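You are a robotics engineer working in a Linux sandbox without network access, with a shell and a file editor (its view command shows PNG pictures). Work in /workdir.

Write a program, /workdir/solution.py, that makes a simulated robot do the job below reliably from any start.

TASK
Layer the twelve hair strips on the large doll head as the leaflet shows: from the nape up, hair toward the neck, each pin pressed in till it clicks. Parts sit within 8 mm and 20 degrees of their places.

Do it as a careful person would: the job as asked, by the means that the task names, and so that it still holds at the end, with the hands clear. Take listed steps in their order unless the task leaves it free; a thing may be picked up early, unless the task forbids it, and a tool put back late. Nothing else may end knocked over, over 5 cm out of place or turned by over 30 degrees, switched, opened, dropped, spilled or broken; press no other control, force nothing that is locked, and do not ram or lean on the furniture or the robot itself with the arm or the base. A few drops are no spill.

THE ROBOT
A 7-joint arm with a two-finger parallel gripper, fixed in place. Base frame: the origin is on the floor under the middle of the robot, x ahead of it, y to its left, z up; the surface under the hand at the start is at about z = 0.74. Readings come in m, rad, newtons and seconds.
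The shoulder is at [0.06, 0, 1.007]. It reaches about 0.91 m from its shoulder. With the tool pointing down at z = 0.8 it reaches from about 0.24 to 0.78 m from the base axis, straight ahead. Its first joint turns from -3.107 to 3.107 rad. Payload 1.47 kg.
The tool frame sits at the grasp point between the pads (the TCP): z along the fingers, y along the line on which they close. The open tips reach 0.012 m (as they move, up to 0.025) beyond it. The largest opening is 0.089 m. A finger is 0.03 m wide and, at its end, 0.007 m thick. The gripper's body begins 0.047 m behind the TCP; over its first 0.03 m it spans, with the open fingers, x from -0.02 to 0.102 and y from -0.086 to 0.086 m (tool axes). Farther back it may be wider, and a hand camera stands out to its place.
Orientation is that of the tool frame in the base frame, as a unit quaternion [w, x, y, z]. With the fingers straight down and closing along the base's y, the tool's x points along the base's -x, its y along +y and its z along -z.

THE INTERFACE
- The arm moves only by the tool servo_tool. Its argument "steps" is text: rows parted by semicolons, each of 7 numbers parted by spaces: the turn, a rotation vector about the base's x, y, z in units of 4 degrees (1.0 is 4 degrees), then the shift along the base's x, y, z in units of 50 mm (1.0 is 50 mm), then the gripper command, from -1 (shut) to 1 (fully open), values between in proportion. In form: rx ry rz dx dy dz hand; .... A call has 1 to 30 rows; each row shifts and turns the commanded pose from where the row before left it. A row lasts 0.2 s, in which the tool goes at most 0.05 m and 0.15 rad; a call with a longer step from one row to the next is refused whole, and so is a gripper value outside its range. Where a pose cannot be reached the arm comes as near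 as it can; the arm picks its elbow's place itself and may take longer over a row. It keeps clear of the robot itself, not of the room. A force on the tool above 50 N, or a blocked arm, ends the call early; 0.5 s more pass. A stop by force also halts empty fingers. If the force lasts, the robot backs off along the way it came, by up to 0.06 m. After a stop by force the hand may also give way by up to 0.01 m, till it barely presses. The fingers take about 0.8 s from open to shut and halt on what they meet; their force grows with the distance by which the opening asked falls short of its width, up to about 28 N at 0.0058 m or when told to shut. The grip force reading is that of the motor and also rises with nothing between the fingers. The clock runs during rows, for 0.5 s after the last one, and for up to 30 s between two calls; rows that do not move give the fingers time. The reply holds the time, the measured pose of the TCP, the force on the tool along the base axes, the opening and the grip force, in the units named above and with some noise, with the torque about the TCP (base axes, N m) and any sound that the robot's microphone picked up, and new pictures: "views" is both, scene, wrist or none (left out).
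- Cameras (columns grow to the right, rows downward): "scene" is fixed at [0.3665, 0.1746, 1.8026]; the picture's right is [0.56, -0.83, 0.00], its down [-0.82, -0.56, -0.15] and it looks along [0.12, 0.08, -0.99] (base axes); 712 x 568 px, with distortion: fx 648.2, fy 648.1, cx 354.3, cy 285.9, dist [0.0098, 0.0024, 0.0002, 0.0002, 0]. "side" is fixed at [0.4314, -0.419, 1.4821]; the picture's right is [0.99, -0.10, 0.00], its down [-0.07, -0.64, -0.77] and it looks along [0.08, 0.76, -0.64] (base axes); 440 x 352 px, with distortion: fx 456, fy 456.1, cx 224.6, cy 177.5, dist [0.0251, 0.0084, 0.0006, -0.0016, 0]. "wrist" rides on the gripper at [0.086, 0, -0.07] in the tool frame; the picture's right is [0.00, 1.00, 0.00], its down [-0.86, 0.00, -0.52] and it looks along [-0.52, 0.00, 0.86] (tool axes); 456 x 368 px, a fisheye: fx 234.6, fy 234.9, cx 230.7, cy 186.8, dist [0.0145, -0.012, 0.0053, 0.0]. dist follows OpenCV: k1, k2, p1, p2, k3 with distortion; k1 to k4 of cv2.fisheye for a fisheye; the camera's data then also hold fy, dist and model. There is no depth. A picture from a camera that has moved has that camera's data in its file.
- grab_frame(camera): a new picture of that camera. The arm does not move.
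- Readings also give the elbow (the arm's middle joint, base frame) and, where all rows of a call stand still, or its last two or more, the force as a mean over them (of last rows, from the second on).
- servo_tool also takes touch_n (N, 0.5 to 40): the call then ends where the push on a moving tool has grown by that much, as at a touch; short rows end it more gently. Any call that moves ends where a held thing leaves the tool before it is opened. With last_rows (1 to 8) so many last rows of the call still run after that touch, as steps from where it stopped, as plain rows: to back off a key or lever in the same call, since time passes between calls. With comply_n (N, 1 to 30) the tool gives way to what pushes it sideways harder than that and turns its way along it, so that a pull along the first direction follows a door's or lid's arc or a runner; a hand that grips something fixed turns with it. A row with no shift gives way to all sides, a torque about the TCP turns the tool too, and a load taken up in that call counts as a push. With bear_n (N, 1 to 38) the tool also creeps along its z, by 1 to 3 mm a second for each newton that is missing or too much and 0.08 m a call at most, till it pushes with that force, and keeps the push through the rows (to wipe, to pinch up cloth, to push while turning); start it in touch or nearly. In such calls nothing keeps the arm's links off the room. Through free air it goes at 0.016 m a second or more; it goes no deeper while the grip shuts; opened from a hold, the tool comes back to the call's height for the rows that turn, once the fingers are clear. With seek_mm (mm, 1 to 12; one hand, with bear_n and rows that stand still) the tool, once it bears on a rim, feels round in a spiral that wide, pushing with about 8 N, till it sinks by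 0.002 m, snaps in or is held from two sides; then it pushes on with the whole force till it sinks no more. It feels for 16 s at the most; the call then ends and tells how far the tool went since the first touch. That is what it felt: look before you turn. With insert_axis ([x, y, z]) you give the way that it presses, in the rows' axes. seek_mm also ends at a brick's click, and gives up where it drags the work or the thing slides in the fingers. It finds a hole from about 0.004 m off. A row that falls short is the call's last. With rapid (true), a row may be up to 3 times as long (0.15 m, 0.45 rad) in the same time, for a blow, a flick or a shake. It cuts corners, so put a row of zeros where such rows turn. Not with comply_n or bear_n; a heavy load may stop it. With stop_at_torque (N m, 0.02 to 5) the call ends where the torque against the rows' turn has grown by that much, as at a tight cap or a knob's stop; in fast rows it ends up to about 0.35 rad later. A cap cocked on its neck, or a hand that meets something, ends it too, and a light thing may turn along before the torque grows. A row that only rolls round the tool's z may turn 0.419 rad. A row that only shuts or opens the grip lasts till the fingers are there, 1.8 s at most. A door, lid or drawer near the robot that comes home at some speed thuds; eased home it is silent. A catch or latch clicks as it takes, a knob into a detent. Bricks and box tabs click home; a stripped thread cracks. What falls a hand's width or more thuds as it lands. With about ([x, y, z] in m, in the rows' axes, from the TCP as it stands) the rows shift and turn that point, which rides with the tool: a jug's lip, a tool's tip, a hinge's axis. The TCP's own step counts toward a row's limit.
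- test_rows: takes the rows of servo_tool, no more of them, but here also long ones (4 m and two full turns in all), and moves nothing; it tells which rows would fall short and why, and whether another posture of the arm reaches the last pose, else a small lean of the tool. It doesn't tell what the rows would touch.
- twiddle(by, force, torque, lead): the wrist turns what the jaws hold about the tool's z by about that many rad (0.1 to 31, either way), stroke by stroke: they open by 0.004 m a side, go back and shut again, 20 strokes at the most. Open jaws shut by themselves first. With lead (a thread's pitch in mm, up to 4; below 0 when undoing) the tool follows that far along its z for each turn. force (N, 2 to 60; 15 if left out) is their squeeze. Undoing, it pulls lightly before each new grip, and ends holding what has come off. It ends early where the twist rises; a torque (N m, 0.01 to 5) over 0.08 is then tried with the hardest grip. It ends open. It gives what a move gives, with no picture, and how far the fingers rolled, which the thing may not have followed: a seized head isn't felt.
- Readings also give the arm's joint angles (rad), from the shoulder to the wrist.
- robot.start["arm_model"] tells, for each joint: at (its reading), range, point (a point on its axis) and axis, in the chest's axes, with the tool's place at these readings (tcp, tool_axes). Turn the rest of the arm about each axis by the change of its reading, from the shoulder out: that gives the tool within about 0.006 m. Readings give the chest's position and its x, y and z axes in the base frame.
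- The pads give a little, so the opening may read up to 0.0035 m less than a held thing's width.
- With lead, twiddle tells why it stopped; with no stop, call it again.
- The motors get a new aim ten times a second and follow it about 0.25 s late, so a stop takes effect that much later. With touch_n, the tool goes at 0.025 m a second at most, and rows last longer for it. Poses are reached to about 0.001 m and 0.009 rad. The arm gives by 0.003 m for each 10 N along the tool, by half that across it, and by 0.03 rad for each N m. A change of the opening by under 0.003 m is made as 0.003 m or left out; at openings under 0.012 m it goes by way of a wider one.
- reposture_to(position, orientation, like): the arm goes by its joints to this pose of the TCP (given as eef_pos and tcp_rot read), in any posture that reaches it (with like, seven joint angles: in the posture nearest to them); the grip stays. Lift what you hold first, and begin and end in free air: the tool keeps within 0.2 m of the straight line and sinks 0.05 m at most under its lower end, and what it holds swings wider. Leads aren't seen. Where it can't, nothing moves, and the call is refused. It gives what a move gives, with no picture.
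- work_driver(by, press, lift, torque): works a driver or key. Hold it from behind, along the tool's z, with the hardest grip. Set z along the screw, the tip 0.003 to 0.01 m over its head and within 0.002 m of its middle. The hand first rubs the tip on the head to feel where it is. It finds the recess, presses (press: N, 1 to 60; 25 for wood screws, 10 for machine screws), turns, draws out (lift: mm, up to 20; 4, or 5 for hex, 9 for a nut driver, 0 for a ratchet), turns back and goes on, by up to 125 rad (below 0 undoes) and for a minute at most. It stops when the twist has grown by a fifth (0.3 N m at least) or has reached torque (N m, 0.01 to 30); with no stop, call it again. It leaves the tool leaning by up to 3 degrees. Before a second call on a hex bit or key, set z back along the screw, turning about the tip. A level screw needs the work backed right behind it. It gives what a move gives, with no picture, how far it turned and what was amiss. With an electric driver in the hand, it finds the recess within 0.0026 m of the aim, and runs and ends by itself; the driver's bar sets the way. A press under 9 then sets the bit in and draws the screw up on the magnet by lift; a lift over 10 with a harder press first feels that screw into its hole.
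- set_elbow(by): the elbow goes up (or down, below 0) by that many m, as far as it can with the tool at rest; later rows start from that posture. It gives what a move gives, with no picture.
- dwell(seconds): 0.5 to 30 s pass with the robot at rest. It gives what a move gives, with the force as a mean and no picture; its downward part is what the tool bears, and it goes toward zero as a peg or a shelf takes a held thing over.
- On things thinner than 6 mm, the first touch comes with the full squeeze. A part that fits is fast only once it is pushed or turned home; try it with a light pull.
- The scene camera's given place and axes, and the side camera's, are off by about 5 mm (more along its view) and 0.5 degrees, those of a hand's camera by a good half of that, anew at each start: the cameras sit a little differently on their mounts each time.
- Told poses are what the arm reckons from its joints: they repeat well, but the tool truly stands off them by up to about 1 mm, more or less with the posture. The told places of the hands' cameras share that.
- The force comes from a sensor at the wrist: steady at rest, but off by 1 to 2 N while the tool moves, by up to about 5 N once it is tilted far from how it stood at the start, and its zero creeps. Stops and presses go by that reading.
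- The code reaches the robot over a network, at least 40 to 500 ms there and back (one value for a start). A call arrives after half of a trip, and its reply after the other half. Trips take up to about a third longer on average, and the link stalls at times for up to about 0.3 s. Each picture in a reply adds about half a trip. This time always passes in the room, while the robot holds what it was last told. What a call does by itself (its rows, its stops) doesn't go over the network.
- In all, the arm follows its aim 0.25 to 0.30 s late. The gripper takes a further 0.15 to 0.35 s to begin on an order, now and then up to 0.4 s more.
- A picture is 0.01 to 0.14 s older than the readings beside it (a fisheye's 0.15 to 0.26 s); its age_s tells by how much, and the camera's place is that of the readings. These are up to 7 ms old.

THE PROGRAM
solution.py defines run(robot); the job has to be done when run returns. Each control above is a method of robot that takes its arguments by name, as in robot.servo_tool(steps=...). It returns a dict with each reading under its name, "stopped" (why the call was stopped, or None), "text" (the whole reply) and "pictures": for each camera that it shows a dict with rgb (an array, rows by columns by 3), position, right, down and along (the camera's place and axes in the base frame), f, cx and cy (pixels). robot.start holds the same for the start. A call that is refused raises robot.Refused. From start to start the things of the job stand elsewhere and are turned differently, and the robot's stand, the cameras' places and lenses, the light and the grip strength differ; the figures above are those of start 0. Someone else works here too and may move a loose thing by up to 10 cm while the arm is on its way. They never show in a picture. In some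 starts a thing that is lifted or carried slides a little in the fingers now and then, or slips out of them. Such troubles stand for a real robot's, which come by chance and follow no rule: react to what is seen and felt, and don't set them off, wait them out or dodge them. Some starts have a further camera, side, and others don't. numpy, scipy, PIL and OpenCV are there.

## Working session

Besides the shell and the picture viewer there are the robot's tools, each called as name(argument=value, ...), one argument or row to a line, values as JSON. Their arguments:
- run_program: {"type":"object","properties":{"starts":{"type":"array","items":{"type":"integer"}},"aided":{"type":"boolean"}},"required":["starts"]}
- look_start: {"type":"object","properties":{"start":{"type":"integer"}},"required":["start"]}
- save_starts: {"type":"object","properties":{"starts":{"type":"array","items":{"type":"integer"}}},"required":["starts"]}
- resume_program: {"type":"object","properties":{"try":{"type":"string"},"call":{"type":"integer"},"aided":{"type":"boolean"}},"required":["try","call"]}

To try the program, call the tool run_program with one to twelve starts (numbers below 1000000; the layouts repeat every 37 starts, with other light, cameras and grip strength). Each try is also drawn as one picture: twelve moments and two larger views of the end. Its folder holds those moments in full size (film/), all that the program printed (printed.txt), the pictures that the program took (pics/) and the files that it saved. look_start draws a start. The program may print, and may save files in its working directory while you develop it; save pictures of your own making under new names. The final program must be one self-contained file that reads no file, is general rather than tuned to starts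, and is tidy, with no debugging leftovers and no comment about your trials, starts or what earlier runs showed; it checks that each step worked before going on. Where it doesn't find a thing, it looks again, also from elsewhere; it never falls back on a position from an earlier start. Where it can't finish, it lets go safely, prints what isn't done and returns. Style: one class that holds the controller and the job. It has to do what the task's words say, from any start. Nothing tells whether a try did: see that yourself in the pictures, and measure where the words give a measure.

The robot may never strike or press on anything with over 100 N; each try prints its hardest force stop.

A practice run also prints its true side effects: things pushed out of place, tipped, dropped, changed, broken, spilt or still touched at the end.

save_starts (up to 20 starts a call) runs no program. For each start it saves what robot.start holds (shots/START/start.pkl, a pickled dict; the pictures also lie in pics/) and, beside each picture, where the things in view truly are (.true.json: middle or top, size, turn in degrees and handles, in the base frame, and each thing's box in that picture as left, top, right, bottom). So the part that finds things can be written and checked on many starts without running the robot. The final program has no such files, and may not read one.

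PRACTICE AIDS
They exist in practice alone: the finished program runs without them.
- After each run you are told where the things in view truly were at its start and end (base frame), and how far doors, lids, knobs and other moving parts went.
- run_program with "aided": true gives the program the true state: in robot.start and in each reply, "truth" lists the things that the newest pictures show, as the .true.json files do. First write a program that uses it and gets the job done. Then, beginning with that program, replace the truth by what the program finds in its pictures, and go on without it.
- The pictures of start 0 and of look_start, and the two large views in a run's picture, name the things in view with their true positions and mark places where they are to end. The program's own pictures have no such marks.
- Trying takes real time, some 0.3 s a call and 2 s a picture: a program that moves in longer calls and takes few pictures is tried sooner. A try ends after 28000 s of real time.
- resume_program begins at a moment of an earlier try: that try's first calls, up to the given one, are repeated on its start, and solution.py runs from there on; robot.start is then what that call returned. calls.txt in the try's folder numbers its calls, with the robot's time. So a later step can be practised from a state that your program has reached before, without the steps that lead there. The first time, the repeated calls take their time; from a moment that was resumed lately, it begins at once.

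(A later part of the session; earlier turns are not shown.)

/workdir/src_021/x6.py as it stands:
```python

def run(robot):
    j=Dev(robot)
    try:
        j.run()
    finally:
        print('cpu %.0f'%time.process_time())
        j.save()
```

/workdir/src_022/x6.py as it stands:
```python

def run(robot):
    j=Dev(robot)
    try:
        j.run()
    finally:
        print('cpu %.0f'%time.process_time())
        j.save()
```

run_program(
  starts=[148,149,151,152,154,155,156,158,159,162,163,164],
)

```text
start 148: the program ran to its end; ended at 1717 s after 896 calls; force stops 0; side effects: none; picture: runs/022_start148/film.png
truly, at the start (base frame, m): pinned hair strip middle [0.469, 0.505, 0.751], turned 77.0 degrees; pinned hair strip middle [0.393, 0.471, 0.744], turned 99.0 degrees; pinned hair strip middle [0.362, 0.289, 0.748], turned 135.0 degrees; pinned hair strip middle [0.428, 0.417, 0.756], turned -135.0 degrees; pinned hair strip middle [0.6, 0.302, 0.744], turned -97.0 degrees; pinned hair strip middle [0.49, 0.17, 0.744], turned 9.0 degrees; pinned hair strip middle [0.556, 0.09, 0.747], turned 78.0 degrees; pinned hair strip middle [0.602, 0.433, 0.744], turned 98.0 degrees; pinned hair strip middle [0.511, 0.557, 0.748], turned 130.0 degrees; pinned hair strip middle [0.762, 0.266, 0.744], turned -31.0 degrees; pinned hair strip middle [0.539, 0.395, 0.744], turned 121.0 degrees; pinned hair strip middle [0.657, 0.386, 0.744], turned 106.0 degrees
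truly, at the end (base frame, m): pinned hair strip middle [0.449, 0.278, 0.869], turned -59.0 degrees; pinned hair strip middle [0.493, 0.234, 0.869], turned -31.0 degrees; pinned hair strip middle [0.497, 0.282, 0.895], turned -46.0 degrees; pinned hair strip middle [0.542, 0.273, 0.882], turned -32.0 degrees; pinned hair strip middle [0.523, 0.259, 0.886], turned -35.0 degrees; pinned hair strip middle [0.506, 0.246, 0.881], turned -37.0 degrees; pinned hair strip middle [0.474, 0.309, 0.886], turned -59.0 degrees; pinned hair strip middle [0.469, 0.254, 0.876], turned -45.0 degrees; pinned hair strip middle [0.512, 0.297, 0.895], turned -45.0 degrees; pinned hair strip middle [0.488, 0.326, 0.882], turned -57.0 degrees; pinned hair strip middle [0.482, 0.267, 0.889], turned -45.0 degrees; pinned hair strip middle [0.461, 0.291, 0.881], turned -54.0 degrees; doll eye box middle [0.258, 0.428, 0.748], turned 39.0 degrees; lace card middle [0.334, 0.507, 0.748], turned 48.0 degrees; leaflet middle [0.741, 0.526, 0.873], turned -45.0 degrees
truly, parts that move: teal mailer right inner wall turns from 90 (shut) to 0 (open) degrees: 0 at the start, 0 to 0 on the way, 0 at the end; teal mailer right wall top turns from 90 (shut) to 0 (open) degrees: 0 at the start, 0 to 0 on the way, 0 at the end; teal mailer right lid wing turns from 90 (shut) to 0 (open) degrees: 0 at the start, 0 to 0 on the way, 0 at the end; teal mailer right back ear turns from 90 (shut) to 0 (open) degrees: 0 at the start, 0 to 0 on the way, 0 at the end
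All twelve strips are pinned.

start 149: the program ran to its end; ended at 1093 s after 683 calls; force stops 0; side effects: none; picture: runs/022_start149/film.png
truly, at the start (base frame, m): pinned hair strip middle [0.483, 0.571, 0.751], turned -158.0 degrees; pinned hair strip middle [0.549, 0.516, 0.744], turned 61.0 degrees; pinned hair strip middle [0.449, 0.501, 0.748], turned -82.0 degrees; pinned hair strip middle [0.245, 0.475, 0.744], turned 130.0 degrees; pinned hair strip middle [0.329, 0.537, 0.744], turned 174.0 degrees; pinned hair strip middle [0.267, 0.352, 0.744], turned 67.0 degrees; pinned hair strip middle [0.65, 0.321, 0.75], turned 156.0 degrees; pinned hair strip middle [0.437, 0.248, 0.744], turned 75.0 degrees; pinned hair strip middle [0.416, 0.181, 0.744], turned 35.0 degrees; pinned hair strip middle [0.518, 0.166, 0.744], turned 107.0 degrees; pinned hair strip middle [0.593, 0.426, 0.744], turned 175.0 degrees; pinned hair strip middle [0.538, 0.363, 0.744], turned 162.0 degrees
truly, at the end (base frame, m): pinned hair strip middle [0.411, 0.338, 0.889], turned -45.0 degrees; pinned hair strip middle [0.379, 0.348, 0.869], turned -58.0 degrees; pinned hair strip middle [0.403, 0.379, 0.886], turned -56.0 degrees; pinned hair strip middle [0.422, 0.305, 0.869], turned -31.0 degrees; pinned hair strip middle [0.426, 0.352, 0.895], turned -44.0 degrees; pinned hair strip middle [0.436, 0.317, 0.881], turned -36.0 degrees; pinned hair strip middle [0.441, 0.368, 0.895], turned -46.0 degrees; pinned hair strip middle [0.418, 0.397, 0.882], turned -58.0 degrees; pinned hair strip middle [0.398, 0.325, 0.876], turned -45.0 degrees; pinned hair strip middle [0.471, 0.344, 0.882], turned -31.0 degrees; pinned hair strip middle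 [0.39, 0.362, 0.881], turned -55.0 degrees; pinned hair strip middle [0.452, 0.33, 0.886], turned -35.0 degrees; doll eye box middle [0.187, 0.499, 0.748], turned 39.0 degrees; lace card middle [0.264, 0.578, 0.748], turned 48.0 degrees; leaflet middle [0.67, 0.597, 0.873], turned -45.0 degrees; doll hairbrush middle [0.354, 0.665, 0.748], turned 43.0 degrees
truly, parts that move: teal mailer right inner wall turns from 90 (shut) to 0 (open) degrees: 0 at the start, 0 to 0 on the way, 0 at the end; teal mailer right wall top turns from 90 (shut) to 0 (open) degrees: 0 at the start, 0 to 0 on the way, 0 at the end
All twelve strips are pinned.

start 151: the program ran to its end; ended at 1473 s after 923 calls; force stops 0; side effects: none; picture: runs/022_start151/film.png
truly, at the start (base frame, m): pinned hair strip middle [0.542, 0.477, 0.744], turned 69.0 degrees; pinned hair strip middle [0.378, 0.531, 0.744], turned 150.0 degrees; pinned hair strip middle [0.474, 0.621, 0.744], turned 16.0 degrees; pinned hair strip middle [0.593, 0.428, 0.744], turned 96.0 degrees; pinned hair strip middle [0.289, 0.413, 0.749], turned 78.0 degrees; pinned hair strip middle [0.361, 0.361, 0.747], turned 88.0 degrees; pinned hair strip middle [0.764, 0.313, 0.744], turned -150.0 degrees; pinned hair strip middle [0.42, 0.404, 0.744], turned 118.0 degrees; pinned hair strip middle [0.442, 0.225, 0.748], turned 163.0 degrees; pinned hair strip middle [0.623, 0.37, 0.744], turned -75.0 degrees; pinned hair strip middle [0.613, 0.166, 0.744], turned -5.0 degrees; pinned hair strip middle [0.713, 0.428, 0.751], turned 87.0 degrees; doll eye box middle [0.258, 0.499, 0.748], turned 39.0 degrees
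truly, at the end (base frame, m): pinned hair strip middle [0.505, 0.317, 0.882], turned -40.0 degrees; pinned hair strip middle [0.482, 0.338, 0.889], turned -45.0 degrees; pinned hair strip middle [0.449, 0.349, 0.869], turned -60.0 degrees; pinned hair strip middle [0.461, 0.362, 0.881], turned -54.0 degrees; pinned hair strip middle [0.497, 0.353, 0.895], turned -46.0 degrees; pinned hair strip middle [0.474, 0.379, 0.886], turned -56.0 degrees; pinned hair strip middle [0.512, 0.368, 0.895], turned -45.0 degrees; pinned hair strip middle [0.488, 0.397, 0.882], turned -58.0 degrees; pinned hair strip middle [0.541, 0.344, 0.882], turned -33.0 degrees; pinned hair strip middle [0.523, 0.33, 0.886], turned -36.0 degrees; pinned hair strip middle [0.493, 0.305, 0.869], turned -31.0 degrees; pinned hair strip middle [0.469, 0.325, 0.876], turned -45.0 degrees; doll eye box middle [0.258, 0.499, 0.748], turned 39.0 degrees; lace card middle [0.334, 0.578, 0.748], turned 48.0 degrees; leaflet middle [0.741, 0.597, 0.873], turned -45.0 degrees
truly, parts that move: teal mailer right inner wall turns from 90 (shut) to 0 (open) degrees: 0 at the start, 0 to 0 on the way, 0 at the end; teal mailer right wall top turns from 90 (shut) to 0 (open) degrees: 0 at the start, 0 to 0 on the way, 0 at the end; teal mailer right front ear turns from 90 (shut) to 0 (open) degrees: -0 at the start, -0 to -0 on the way, -0 at the end
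All twelve strips are pinned.

start 152: the program ran to its end; ended at 1235 s after 672 calls; force stops 0; side effects: none; picture: runs/022_start152/film.png
truly, at the start (base frame, m): pinned hair strip middle [0.511, 0.404, 0.744], turned -148.0 degrees; pinned hair strip middle [0.36, 0.595, 0.744], turned 133.0 degrees; pinned hair strip middle [0.281, 0.253, 0.75], turned 147.0 degrees; pinned hair strip middle [0.424, 0.234, 0.744], turned -77.0 degrees; pinned hair strip middle [0.199, 0.393, 0.748], turned 6.0 degrees; pinned hair strip middle [0.4, 0.143, 0.744], turned -99.0 degrees; pinned hair strip middle [0.431, 0.419, 0.744], turned -146.0 degrees; pinned hair strip middle [0.222, 0.308, 0.744], turned 120.0 degrees; pinned hair strip middle [0.543, 0.207, 0.749], turned -74.0 degrees; pinned hair strip middle [0.512, 0.49, 0.744], turned 61.0 degrees; pinned hair strip middle [0.665, 0.282, 0.744], turned 66.0 degrees; pinned hair strip middle [0.564, 0.434, 0.744], turned 32.0 degrees
truly, at the end (base frame, m): pinned hair strip middle [0.376, 0.302, 0.889], turned -46.0 degrees; pinned hair strip middle [0.363, 0.29, 0.876], turned -45.0 degrees; pinned hair strip middle [0.343, 0.313, 0.869], turned -59.0 degrees; pinned hair strip middle [0.382, 0.362, 0.882], turned -59.0 degrees; pinned hair strip middle [0.436, 0.308, 0.882], turned -31.0 degrees; pinned hair strip middle [0.368, 0.344, 0.886], turned -59.0 degrees; pinned hair strip middle [0.391, 0.317, 0.895], turned -44.0 degrees; pinned hair strip middle [0.387, 0.27, 0.869], turned -31.0 degrees; pinned hair strip middle [0.406, 0.332, 0.895], turned -45.0 degrees; pinned hair strip middle [0.4, 0.281, 0.881], turned -35.0 degrees; pinned hair strip middle [0.417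, 0.295, 0.886], turned -35.0 degrees; pinned hair strip middle [0.355, 0.327, 0.881], turned -54.0 degrees; doll eye box middle [0.152, 0.463, 0.748], turned 39.0 degrees; lace card middle [0.228, 0.542, 0.748], turned 48.0 degrees; leaflet middle [0.635, 0.561, 0.873], turned -45.0 degrees
truly, parts that move: teal mailer right inner wall turns from 90 (shut) to 0 (open) degrees: 0 at the start, 0 to 0 on the way, 0 at the end; teal mailer right wall top turns from 90 (shut) to 0 (open) degrees: 0 at the start, 0 to 0 on the way, 0 at the end
All twelve strips are pinned.

start 154: the program ran to its end; ended at 1828 s after 1027 calls; force stops 0; side effects: none; picture: runs/022_start154/film.png
truly, at the start (base frame, m): pinned hair strip middle [0.433, 0.422, 0.75], turned 64.0 degrees; pinned hair strip middle [0.397, 0.211, 0.744], turned -30.0 degrees; pinned hair strip middle [0.634, 0.402, 0.744], turned 139.0 degrees; pinned hair strip middle [0.507, 0.528, 0.744], turned 143.0 degrees; pinned hair strip middle [0.399, 0.368, 0.751], turned 63.0 degrees; pinned hair strip middle [0.518, 0.354, 0.744], turned 84.0 degrees; pinned hair strip middle [0.746, 0.202, 0.751], turned -176.0 degrees; pinned hair strip middle [0.569, 0.433, 0.755], turned -115.0 degrees; pinned hair strip middle [0.321, 0.273, 0.744], turned -133.0 degrees; pinned hair strip middle [0.534, 0.129, 0.744], turned -118.0 degrees; pinned hair strip middle [0.653, 0.273, 0.744], turned 87.0 degrees; pinned hair strip middle [0.595, 0.357, 0.744], turned -145.0 degrees
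truly, at the end (base frame, m): pinned hair strip middle [0.509, 0.273, 0.886], turned -55.0 degrees; pinned hair strip middle [0.532, 0.246, 0.895], turned -46.0 degrees; pinned hair strip middle [0.496, 0.256, 0.881], turned -54.0 degrees; pinned hair strip middle [0.54, 0.212, 0.882], turned -41.0 degrees; pinned hair strip middle [0.528, 0.199, 0.869], turned -31.0 degrees; pinned hair strip middle [0.548, 0.262, 0.895], turned -44.0 degrees; pinned hair strip middle [0.485, 0.242, 0.869], turned -59.0 degrees; pinned hair strip middle [0.577, 0.238, 0.882], turned -31.0 degrees; pinned hair strip middle [0.505, 0.219, 0.876], turned -45.0 degrees; pinned hair strip middle [0.523, 0.291, 0.882], turned -59.0 degrees; pinned hair strip middle [0.558, 0.224, 0.886], turned -35.0 degrees; pinned hair strip middle [0.517, 0.232, 0.889], turned -45.0 degrees; doll eye box middle [0.293, 0.392, 0.748], turned 39.0 degrees; lace card middle [0.37, 0.472, 0.748], turned 48.0 degrees; leaflet middle [0.776, 0.491, 0.873], turned -45.0 degrees
truly, parts that move: teal mailer right inner wall turns from 90 (shut) to 0 (open) degrees: 0 at the start, 0 to 0 on the way, 0 at the end; teal mailer right wall top turns from 90 (shut) to 0 (open) degrees: 0 at the start, 0 to 0 on the way, 0 at the end; teal mailer right lid wing turns from 90 (shut) to 0 (open) degrees: 0 at the start, 0 to 0 on the way, 0 at the end
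All twelve strips are pinned.

start 155: the program ran to its end; ended at 1472 s after 783 calls; force stops 0; side effects: none; picture: runs/022_start155/film.png
truly, at the start (base frame, m): pinned hair strip middle [0.558, 0.42, 0.744], turned 107.0 degrees; pinned hair strip middle [0.609, 0.336, 0.744], turned 46.0 degrees; pinned hair strip middle [0.513, 0.37, 0.744], turned -16.0 degrees; pinned hair strip middle [0.294, 0.359, 0.748], turned 19.0 degrees; pinned hair strip middle [0.556, 0.178, 0.751], turned 19.0 degrees; pinned hair strip middle [0.222, 0.305, 0.744], turned 66.0 degrees; pinned hair strip middle [0.506, 0.027, 0.744], turned -56.0 degrees; pinned hair strip middle [0.356, 0.255, 0.744], turned -82.0 degrees; pinned hair strip middle [0.556, 0.298, 0.744], turned 146.0 degrees; pinned hair strip middle [0.647, 0.179, 0.751], turned -120.0 degrees; pinned hair strip middle [0.455, 0.134, 0.744], turned -82.0 degrees; pinned hair strip middle [0.712, 0.245, 0.751], turned 180.0 degrees; doll eye box middle [0.223, 0.392, 0.748], turned 39.0 degrees; lace card middle [0.299, 0.472, 0.748], turned 48.0 degrees
truly, at the end (base frame, m): pinned hair strip middle [0.471, 0.211, 0.881], turned -36.0 degrees; pinned hair strip middle [0.414, 0.242, 0.869], turned -59.0 degrees; pinned hair strip middle [0.447, 0.232, 0.889], turned -45.0 degrees; pinned hair strip middle [0.461, 0.246, 0.895], turned -45.0 degrees; pinned hair strip middle [0.453, 0.291, 0.883], turned -56.0 degrees; pinned hair strip middle [0.434, 0.219, 0.876], turned -44.0 degrees; pinned hair strip middle [0.488, 0.224, 0.886], turned -34.0 degrees; pinned hair strip middle [0.506, 0.238, 0.882], turned -31.0 degrees; pinned hair strip middle [0.426, 0.256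, 0.881], turned -54.0 degrees; pinned hair strip middle [0.457, 0.199, 0.869], turned -31.0 degrees; pinned hair strip middle [0.439, 0.273, 0.886], turned -54.0 degrees; pinned hair strip middle [0.477, 0.262, 0.895], turned -45.0 degrees; doll eye box middle [0.223, 0.392, 0.748], turned 39.0 degrees; lace card middle [0.299, 0.472, 0.748], turned 48.0 degrees; leaflet middle [0.705, 0.491, 0.873], turned -45.0 degrees
truly, parts that move: teal mailer right inner wall turns from 90 (shut) to 0 (open) degrees: 0 at the start, 0 to 0 on the way, 0 at the end; teal mailer right wall top turns from 90 (shut) to 0 (open) degrees: 0 at the start, 0 to 0 on the way, 0 at the end; teal mailer right front ear turns from 90 (shut) to 0 (open) degrees: -0 at the start, -0 to -0 on the way, -0 at the end
All twelve strips are pinned.

start 156: the program ran to its end; ended at 1033 s after 594 calls; force stops 0; side effects: none; picture: runs/022_start156/film.png
truly, at the start (base frame, m): pinned hair strip middle [0.512, -0.372, 0.744], turned 106.0 degrees; pinned hair strip middle [0.194, -0.481, 0.751], turned -40.0 degrees; pinned hair strip middle [0.354, -0.21, 0.744], turned 132.0 degrees; pinned hair strip middle [0.308, -0.146, 0.744], turned -131.0 degrees; pinned hair strip middle [0.393, -0.445, 0.744], turned 77.0 degrees; pinned hair strip middle [0.05, -0.489, 0.751], turned -91.0 degrees; pinned hair strip middle [0.098, -0.382, 0.751], turned -9.0 degrees; pinned hair strip middle [0.023, -0.408, 0.751], turned 50.0 degrees; pinned hair strip middle [0.335, -0.491, 0.744], turned 119.0 degrees; pinned hair strip middle [0.131, -0.584, 0.744], turned -21.0 degrees; pinned hair strip middle [0.301, -0.437, 0.744], turned 0.0 degrees; pinned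 hair strip middle [0.286, -0.563, 0.751], turned -54.0 degrees; cracked eye middle [-0.028, -0.594, 0.757], turned -135.0 degrees
truly, at the end (base frame, m): pinned hair strip middle [0.238, -0.333, 0.886], turned -146.0 degrees; pinned hair strip middle [0.226, -0.371, 0.895], turned -135.0 degrees; pinned hair strip middle [0.188, -0.382, 0.886], turned -125.0 degrees; pinned hair strip middle [0.22, -0.32, 0.881], turned -144.0 degrees; pinned hair strip middle [0.184, -0.328, 0.876], turned -136.0 degrees; pinned hair strip middle [0.202, -0.4, 0.882], turned -121.0 degrees; pinned hair strip middle [0.256, -0.347, 0.882], turned -147.0 degrees; pinned hair strip middle [0.175, -0.365, 0.881], turned -127.0 degrees; pinned hair strip middle [0.207, -0.308, 0.869], turned -149.0 degrees; pinned hair strip middle [0.196, -0.341, 0.889], turned -134.0 degrees; pinned hair strip middle [0.211, -0.355, 0.895], turned -135.0 degrees; pinned hair strip middle [0.164, -0.351, 0.869], turned -123.0 degrees; doll eye box middle [0.357, -0.117, 0.748], turned -51.0 degrees; lace card middle [0.436, -0.193, 0.748], turned -42.0 degrees; leaflet middle [0.455, -0.6, 0.873], turned -135.0 degrees
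truly, parts that move: teal mailer right inner wall turns from 90 (shut) to 0 (open) degrees: 0 at the start, 0 to 0 on the way, 0 at the end; teal mailer right wall top turns from 90 (shut) to 0 (open) degrees: 0 at the start, 0 to 0 on the way, 0 at the end; teal mailer right back ear turns from 90 (shut) to 0 (open) degrees: 0 at the start, 0 to 0 on the way, 0 at the end; teal mailer right lid wing turns from 90 (shut) to 0 (open) degrees: 0 at the start, 0 to 0 on the way, 0 at the end
All twelve strips are pinned.

start 158: the program ran to its end; ended at 1194 s after 711 calls; force stops 0; side effects: none; picture: runs/022_start158/film.png
truly, at the start (base frame, m): pinned hair strip middle [0.607, 0.378, 0.744], turned -136.0 degrees; pinned hair strip middle [0.442, 0.46, 0.744], turned 43.0 degrees; pinned hair strip middle [0.55, 0.341, 0.744], turned -81.0 degrees; pinned hair strip middle [0.392, 0.159, 0.748], turned -170.0 degrees; pinned hair strip middle [0.415, 0.261, 0.744], turned -44.0 degrees; pinned hair strip middle [0.317, 0.218, 0.744], turned 90.0 degrees; pinned hair strip middle [0.67, 0.325, 0.744], turned 75.0 degrees; pinned hair strip middle [0.503, 0.105, 0.744], turned -158.0 degrees; pinned hair strip middle [0.72, 0.132, 0.744], turned -131.0 degrees; pinned hair strip middle [0.597, 0.053, 0.748], turned 149.0 degrees; pinned hair strip middle [0.586, 0.257, 0.744], turned 84.0 degrees; pinned hair strip middle [0.75, 0.261, 0.756], turned 45.0 degrees; doll eye box middle [0.258, 0.357, 0.748], turned 39.0 degrees; lace card middle [0.334, 0.436, 0.748], turned 48.0 degrees
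truly, at the end (base frame, m): pinned hair strip middle [0.506, 0.176, 0.881], turned -37.0 degrees; pinned hair strip middle [0.461, 0.221, 0.881], turned -56.0 degrees; pinned hair strip middle [0.449, 0.207, 0.869], turned -60.0 degrees; pinned hair strip middle [0.512, 0.226, 0.895], turned -44.0 degrees; pinned hair strip middle [0.488, 0.256, 0.882], turned -58.0 degrees; pinned hair strip middle [0.493, 0.164, 0.869], turned -31.0 degrees; pinned hair strip middle [0.469, 0.184, 0.876], turned -45.0 degrees; pinned hair strip middle [0.542, 0.202, 0.882], turned -32.0 degrees; pinned hair strip middle [0.482, 0.196, 0.889], turned -44.0 degrees; pinned hair strip middle [0.474, 0.237, 0.886], turned -54.0 degrees; pinned hair strip middle [0.496, 0.211, 0.895], turned -46.0 degrees; pinned hair strip middle [0.523, 0.188, 0.886], turned -34.0 degrees; doll eye box middle [0.258, 0.357, 0.748], turned 39.0 degrees; lace card middle [0.334, 0.436, 0.748], turned 48.0 degrees; leaflet middle [0.741, 0.455, 0.873], turned -45.0 degrees; doll hairbrush middle [0.425, 0.524, 0.748], turned 43.0 degrees
truly, parts that move: teal mailer right inner wall turns from 90 (shut) to 0 (open) degrees: 0 at the start, 0 to 0 on the way, 0 at the end; teal mailer right wall top turns from 90 (shut) to 0 (open) degrees: 0 at the start, 0 to 0 on the way, 0 at the end
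All twelve strips are pinned.

start 159: the program ran to its end; ended at 2048 s after 1184 calls; force stops 0; side effects: none; picture: runs/022_start159/film.png
truly, at the start (base frame, m): pinned hair strip middle [0.235, 0.608, 0.751], turned 0.0 degrees; pinned hair strip middle [0.385, 0.591, 0.744], turned -178.0 degrees; pinned hair strip middle [0.429, 0.506, 0.744], turned -58.0 degrees; pinned hair strip middle [0.375, 0.367, 0.744], turned 2.0 degrees; pinned hair strip middle [0.533, 0.342, 0.744], turned -22.0 degrees; pinned hair strip middle [0.543, 0.458, 0.744], turned -9.0 degrees; pinned hair strip middle [0.592, 0.291, 0.751], turned 169.0 degrees; pinned hair strip middle [0.51, 0.529, 0.744], turned -101.0 degrees; pinned hair strip middle [0.491, 0.588, 0.744], turned -180.0 degrees; pinned hair strip middle [0.409, 0.287, 0.75], turned 138.0 degrees; pinned hair strip middle [0.673, 0.44, 0.744], turned -107.0 degrees; pinned hair strip middle [0.641, 0.558, 0.751], turned -66.0 degrees
truly, at the end (base frame, m): pinned hair strip middle [0.19, 0.662, 0.751], turned 10.0 degrees; pinned hair strip middle [0.421, 0.364, 0.868], turned -15.0 degrees; pinned hair strip middle [0.42, 0.382, 0.881], turned -8.0 degrees; pinned hair strip middle [0.417, 0.403, 0.886], turned -10.0 degrees; pinned hair strip middle [0.452, 0.4, 0.895], turned 0.0 degrees; pinned hair strip middle [0.49, 0.426, 0.882], turned 14.0 degrees; pinned hair strip middle [0.483, 0.364, 0.869], turned 15.0 degrees; pinned hair strip middle [0.484, 0.382, 0.881], turned 9.0 degrees; pinned hair strip middle [0.487, 0.403, 0.886], turned 10.0 degrees; pinned hair strip middle [0.452, 0.38, 0.889], turned -1.0 degrees; pinned hair strip middle [0.452, 0.362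, 0.876], turned -1.0 degrees; pinned hair strip middle [0.453, 0.422, 0.895], turned 2.0 degrees; doll eye box middle [0.18, 0.335, 0.748], turned 84.0 degrees; lace card middle [0.178, 0.445, 0.748], turned 93.0 degrees; leaflet middle [0.452, 0.746, 0.873], turned 0.0 degrees; doll hairbrush middle [0.18, 0.571, 0.748], turned 88.0 degrees
truly, parts that move: teal mailer right inner wall turns from 90 (shut) to 0 (open) degrees: 0 at the start, 0 to 0 on the way, 0 at the end; teal mailer right wall top turns from 90 (shut) to 0 (open) degrees: 0 at the start, 0 to 0 on the way, 0 at the end; teal mailer right lid wing turns from 90 (shut) to 0 (open) degrees: 0 at the start, 0 to 0 on the way, 0 at the end; teal mailer right back ear turns from 90 (shut) to 0 (open) degrees: 0 at the start, 0 to 0 on the way, 0 at the end
Not done: 11 of 12 strips are on the head; the others could not be taken and pinned.

start 162: the program ran to its end; ended at 1116 s after 672 calls; force stops 1, the hardest at 50 N; side effects: none; picture: runs/022_start162/film.png
truly, at the start (base frame, m): pinned hair strip middle [0.637, 0.338, 0.744], turned 133.0 degrees; pinned hair strip middle [0.408, 0.482, 0.744], turned -165.0 degrees; pinned hair strip middle [0.432, 0.421, 0.756], turned -135.0 degrees; pinned hair strip middle [0.37, 0.267, 0.744], turned 83.0 degrees; pinned hair strip middle [0.313, 0.229, 0.744], turned -24.0 degrees; pinned hair strip middle [0.461, 0.09, 0.744], turned 56.0 degrees; pinned hair strip middle [0.513, 0.132, 0.751], turned 40.0 degrees; pinned hair strip middle [0.612, 0.086, 0.744], turned 28.0 degrees; pinned hair strip middle [0.597, 0.241, 0.751], turned 44.0 degrees; pinned hair strip middle [0.732, 0.215, 0.74],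 turned -81.0 degrees; pinned hair strip middle [0.488, 0.348, 0.744], turned -100.0 degrees; pinned hair strip middle [0.715, 0.296, 0.756], turned 45.0 degrees
truly, at the end (base frame, m): pinned hair strip middle [0.433, 0.219, 0.876], turned -47.0 degrees; pinned hair strip middle [0.461, 0.246, 0.895], turned -45.0 degrees; pinned hair strip middle [0.488, 0.224, 0.886], turned -35.0 degrees; pinned hair strip middle [0.506, 0.238, 0.882], turned -32.0 degrees; pinned hair strip middle [0.426, 0.256, 0.881], turned -55.0 degrees; pinned hair strip middle [0.457, 0.199, 0.869], turned -32.0 degrees; pinned hair strip middle [0.477, 0.262, 0.895], turned -46.0 degrees; pinned hair strip middle [0.414, 0.242, 0.869], turned -59.0 degrees; pinned hair strip middle [0.471, 0.211, 0.881], turned -37.0 degrees; pinned hair strip middle [0.446, 0.232, 0.889], turned -46.0 degrees; pinned hair strip middle [0.439, 0.273, 0.886], turned -56.0 degrees; pinned hair strip middle [0.453, 0.292, 0.882], turned -60.0 degrees; doll eye box middle [0.223, 0.392, 0.748], turned 39.0 degrees; lace card middle [0.299, 0.472, 0.748], turned 48.0 degrees; leaflet middle [0.705, 0.491, 0.873], turned -45.0 degrees; doll hairbrush middle [0.39, 0.559, 0.748], turned 43.0 degrees
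truly, parts that move: teal mailer right inner wall turns from 90 (shut) to 0 (open) degrees: 0 at the start, 0 to 0 on the way, 0 at the end; teal mailer right wall top turns from 90 (shut) to 0 (open) degrees: 0 at the start, 0 to 0 on the way, 0 at the end
All twelve strips are pinned.

start 163: the program ran to its end; ended at 1278 s after 767 calls; force stops 0; side effects: none; picture: runs/022_start163/film.png
truly, at the start (base frame, m): pinned hair strip middle [0.257, 0.352, 0.744], turned -45.0 degrees; pinned hair strip middle [0.525, 0.317, 0.744], turned -112.0 degrees; pinned hair strip middle [0.542, 0.413, 0.744], turned -70.0 degrees; pinned hair strip middle [0.405, 0.133, 0.747], turned -144.0 degrees; pinned hair strip middle [0.592, 0.289, 0.744], turned 92.0 degrees; pinned hair strip middle [0.369, 0.295, 0.751], turned -172.0 degrees; pinned hair strip middle [0.492, 0.065, 0.748], turned -164.0 degrees; pinned hair strip middle [0.67, 0.137, 0.74], turned -44.0 degrees; pinned hair strip middle [0.526, 0.162, 0.751], turned 108.0 degrees; pinned hair strip middle [0.645, 0.354, 0.744], turned -83.0 degrees; pinned hair strip middle [0.716, 0.232, 0.748], turned -24.0 degrees; pinned hair strip middle [0.437, 0.34, 0.744], turned 36.0 degrees; cracked eye middle [0.7, 0.007, 0.757], turned -45.0 degrees
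truly, at the end (base frame, m): pinned hair strip middle [0.414, 0.243, 0.869], turned -59.0 degrees; pinned hair strip middle [0.461, 0.246, 0.895], turned -45.0 degrees; pinned hair strip middle [0.434, 0.219, 0.876], turned -46.0 degrees; pinned hair strip middle [0.439, 0.273, 0.886], turned -56.0 degrees; pinned hair strip middle [0.426, 0.256, 0.881], turned -53.0 degrees; pinned hair strip middle [0.477, 0.262, 0.895], turned -45.0 degrees; pinned hair strip middle [0.488, 0.224, 0.886], turned -36.0 degrees; pinned hair strip middle [0.471, 0.211, 0.881], turned -36.0 degrees; pinned hair strip middle [0.453, 0.291, 0.882], turned -58.0 degrees; pinned hair strip middle [0.457, 0.199, 0.869], turned -31.0 degrees; pinned hair strip middle [0.446, 0.232, 0.889], turned -46.0 degrees; pinned hair strip middle [0.506, 0.238, 0.882], turned -33.0 degrees; doll eye box middle [0.223, 0.392, 0.748], turned 39.0 degrees; lace card middle [0.299, 0.472, 0.748], turned 48.0 degrees; leaflet middle [0.705, 0.491, 0.873], turned -45.0 degrees; doll hairbrush middle [0.39, 0.559, 0.748], turned 43.0 degrees
truly, parts that move: teal mailer right inner wall turns from 90 (shut) to 0 (open) degrees: 0 at the start, 0 to 0 on the way, 0 at the end; teal mailer right wall top turns from 90 (shut) to 0 (open) degrees: 0 at the start, 0 to 0 on the way, 0 at the end
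All twelve strips are pinned.

start 164: the program ran to its end; ended at 1363 s after 842 calls; force stops 0; side effects: none; picture: runs/022_start164/film.png
truly, at the start (base frame, m): pinned hair strip middle [0.375, 0.314, 0.748], turned -21.0 degrees; pinned hair strip middle [0.563, 0.487, 0.744], turned 118.0 degrees; pinned hair strip middle [0.564, 0.312, 0.744], turned -42.0 degrees; pinned hair strip middle [0.498, 0.112, 0.744], turned 1.0 degrees; pinned hair strip middle [0.325, 0.448, 0.751], turned 23.0 degrees; pinned hair strip middle [0.371, 0.359, 0.748], turned -71.0 degrees; pinned hair strip middle [0.599, 0.383, 0.744], turned 57.0 degrees; pinned hair strip middle [0.477, 0.441, 0.744], turned -173.0 degrees; pinned hair strip middle [0.617, 0.454, 0.744], turned 33.0 degrees; pinned hair strip middle [0.744, 0.326, 0.744], turned -24.0 degrees; pinned hair strip middle [0.499, 0.241, 0.744], turned 139.0 degrees; pinned hair strip middle [0.477, 0.177, 0.751], turned 133.0 degrees; doll eye box middle [0.223, 0.463, 0.748], turned 39.0 degrees; lace card middle [0.299, 0.542, 0.748], turned 48.0 degrees; teal mailer right inner wall middle [0.214, 0.599, 0.741], turned to 0.0 degrees (shut 90.0, open 0.0); teal mailer right wall top middle [0.187, 0.627, 0.741], turned to 0.0 degrees (shut 90.0, open 0.0)
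truly, at the end (base frame, m): pinned hair strip middle [0.453, 0.362, 0.882], turned -57.0 degrees; pinned hair strip middle [0.446, 0.302, 0.889], turned -46.0 degrees; pinned hair strip middle [0.461, 0.317, 0.895], turned -44.0 degrees; pinned hair strip middle [0.488, 0.295, 0.886], turned -35.0 degrees; pinned hair strip middle [0.457, 0.27, 0.869], turned -31.0 degrees; pinned hair strip middle [0.439, 0.344, 0.886], turned -55.0 degrees; pinned hair strip middle [0.434, 0.29, 0.876], turned -44.0 degrees; pinned hair strip middle [0.426, 0.327, 0.881], turned -55.0 degrees; pinned hair strip middle [0.414, 0.313, 0.869], turned -59.0 degrees; pinned hair strip middle [0.477, 0.332, 0.895], turned -44.0 degrees; pinned hair strip middle [0.506, 0.309, 0.882], turned -32.0 degrees; pinned hair strip middle [0.471, 0.281, 0.881], turned -35.0 degrees; doll eye box middle [0.223, 0.463, 0.748], turned 39.0 degrees; lace card middle [0.299, 0.542, 0.748], turned 48.0 degrees; leaflet middle [0.696, 0.57, 0.873], turned -46.0 degrees
truly, parts that move: teal mailer right inner wall turns from 90 (shut) to 0 (open) degrees: 0 at the start, 0 to 0 on the way, 0 at the end; teal mailer right wall top turns from 90 (shut) to 0 (open) degrees: 0 at the start, 0 to 0 on the way, 0 at the end
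All twelve strips are pinned.
```

View /workdir/runs/022_start159/film.png

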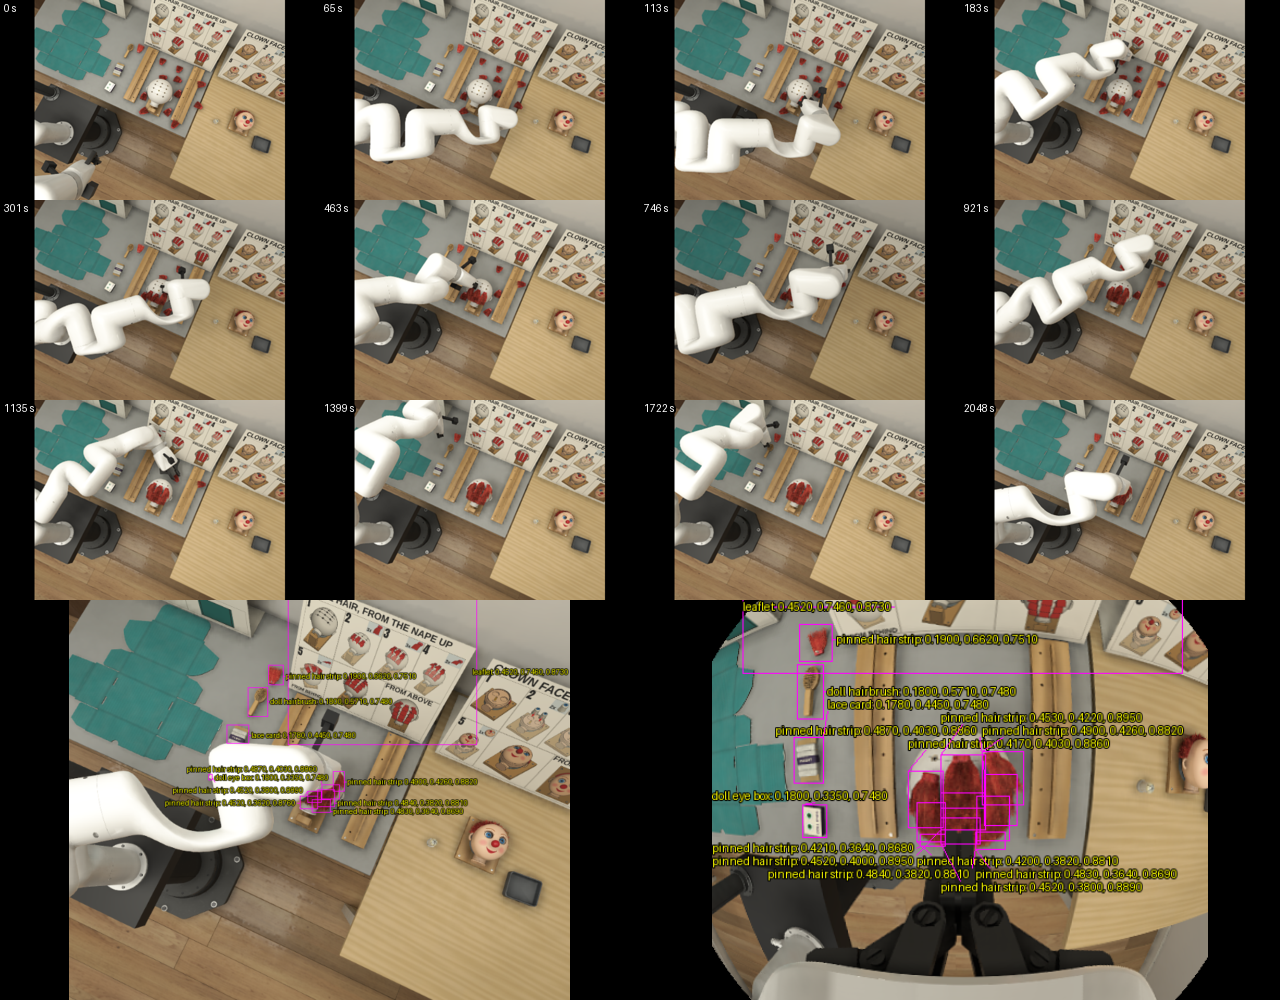

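```bash
cd /workdir; ls runs/022_start159 runs/022_start159/film; ls runs/022_start159/pics | wc -l; ls runs/022_start159/pics | head -5; cat runs/022_start159/pics/$(ls runs/022_start159/pics | grep json | tail -1) | head -c 700; echo; cut -c1-3 fz1.txt | sort | uniq -c; grep BAD fz1.txt | cut -c1-420; ./mk.sh src/dev.py src/x6.py
```

```text
runs/022_start159:
calls.txt
film
film.png
pics
printed.txt
solution.py

runs/022_start159/film:
00_0s.png
01_65s.png
02_113s.png
03_183s.png
04_301s.png
05_463s.png
06_746s.png
07_921s.png
08_1135s.png
09_1399s.png
10_1722s.png
11_2048s.png
312
000_scene.json
000_scene.png
000_side.json
000_side.png
000_wrist.json
{"position": [0.1971, 0.6685, 0.9113], "right": [0.5025, -0.8646, 0.004], "down": [-0.7412, -0.4284, 0.5169], "along": [-0.4451, -0.2627, -0.8561], "f": 234.6, "cx": 230.7, "cy": 186.8, "fy": 234.9, "dist": [0.0145, -0.012, 0.0053, 0.0], "model": "fisheye", "age_s": 0.232}
     52 OK 
```

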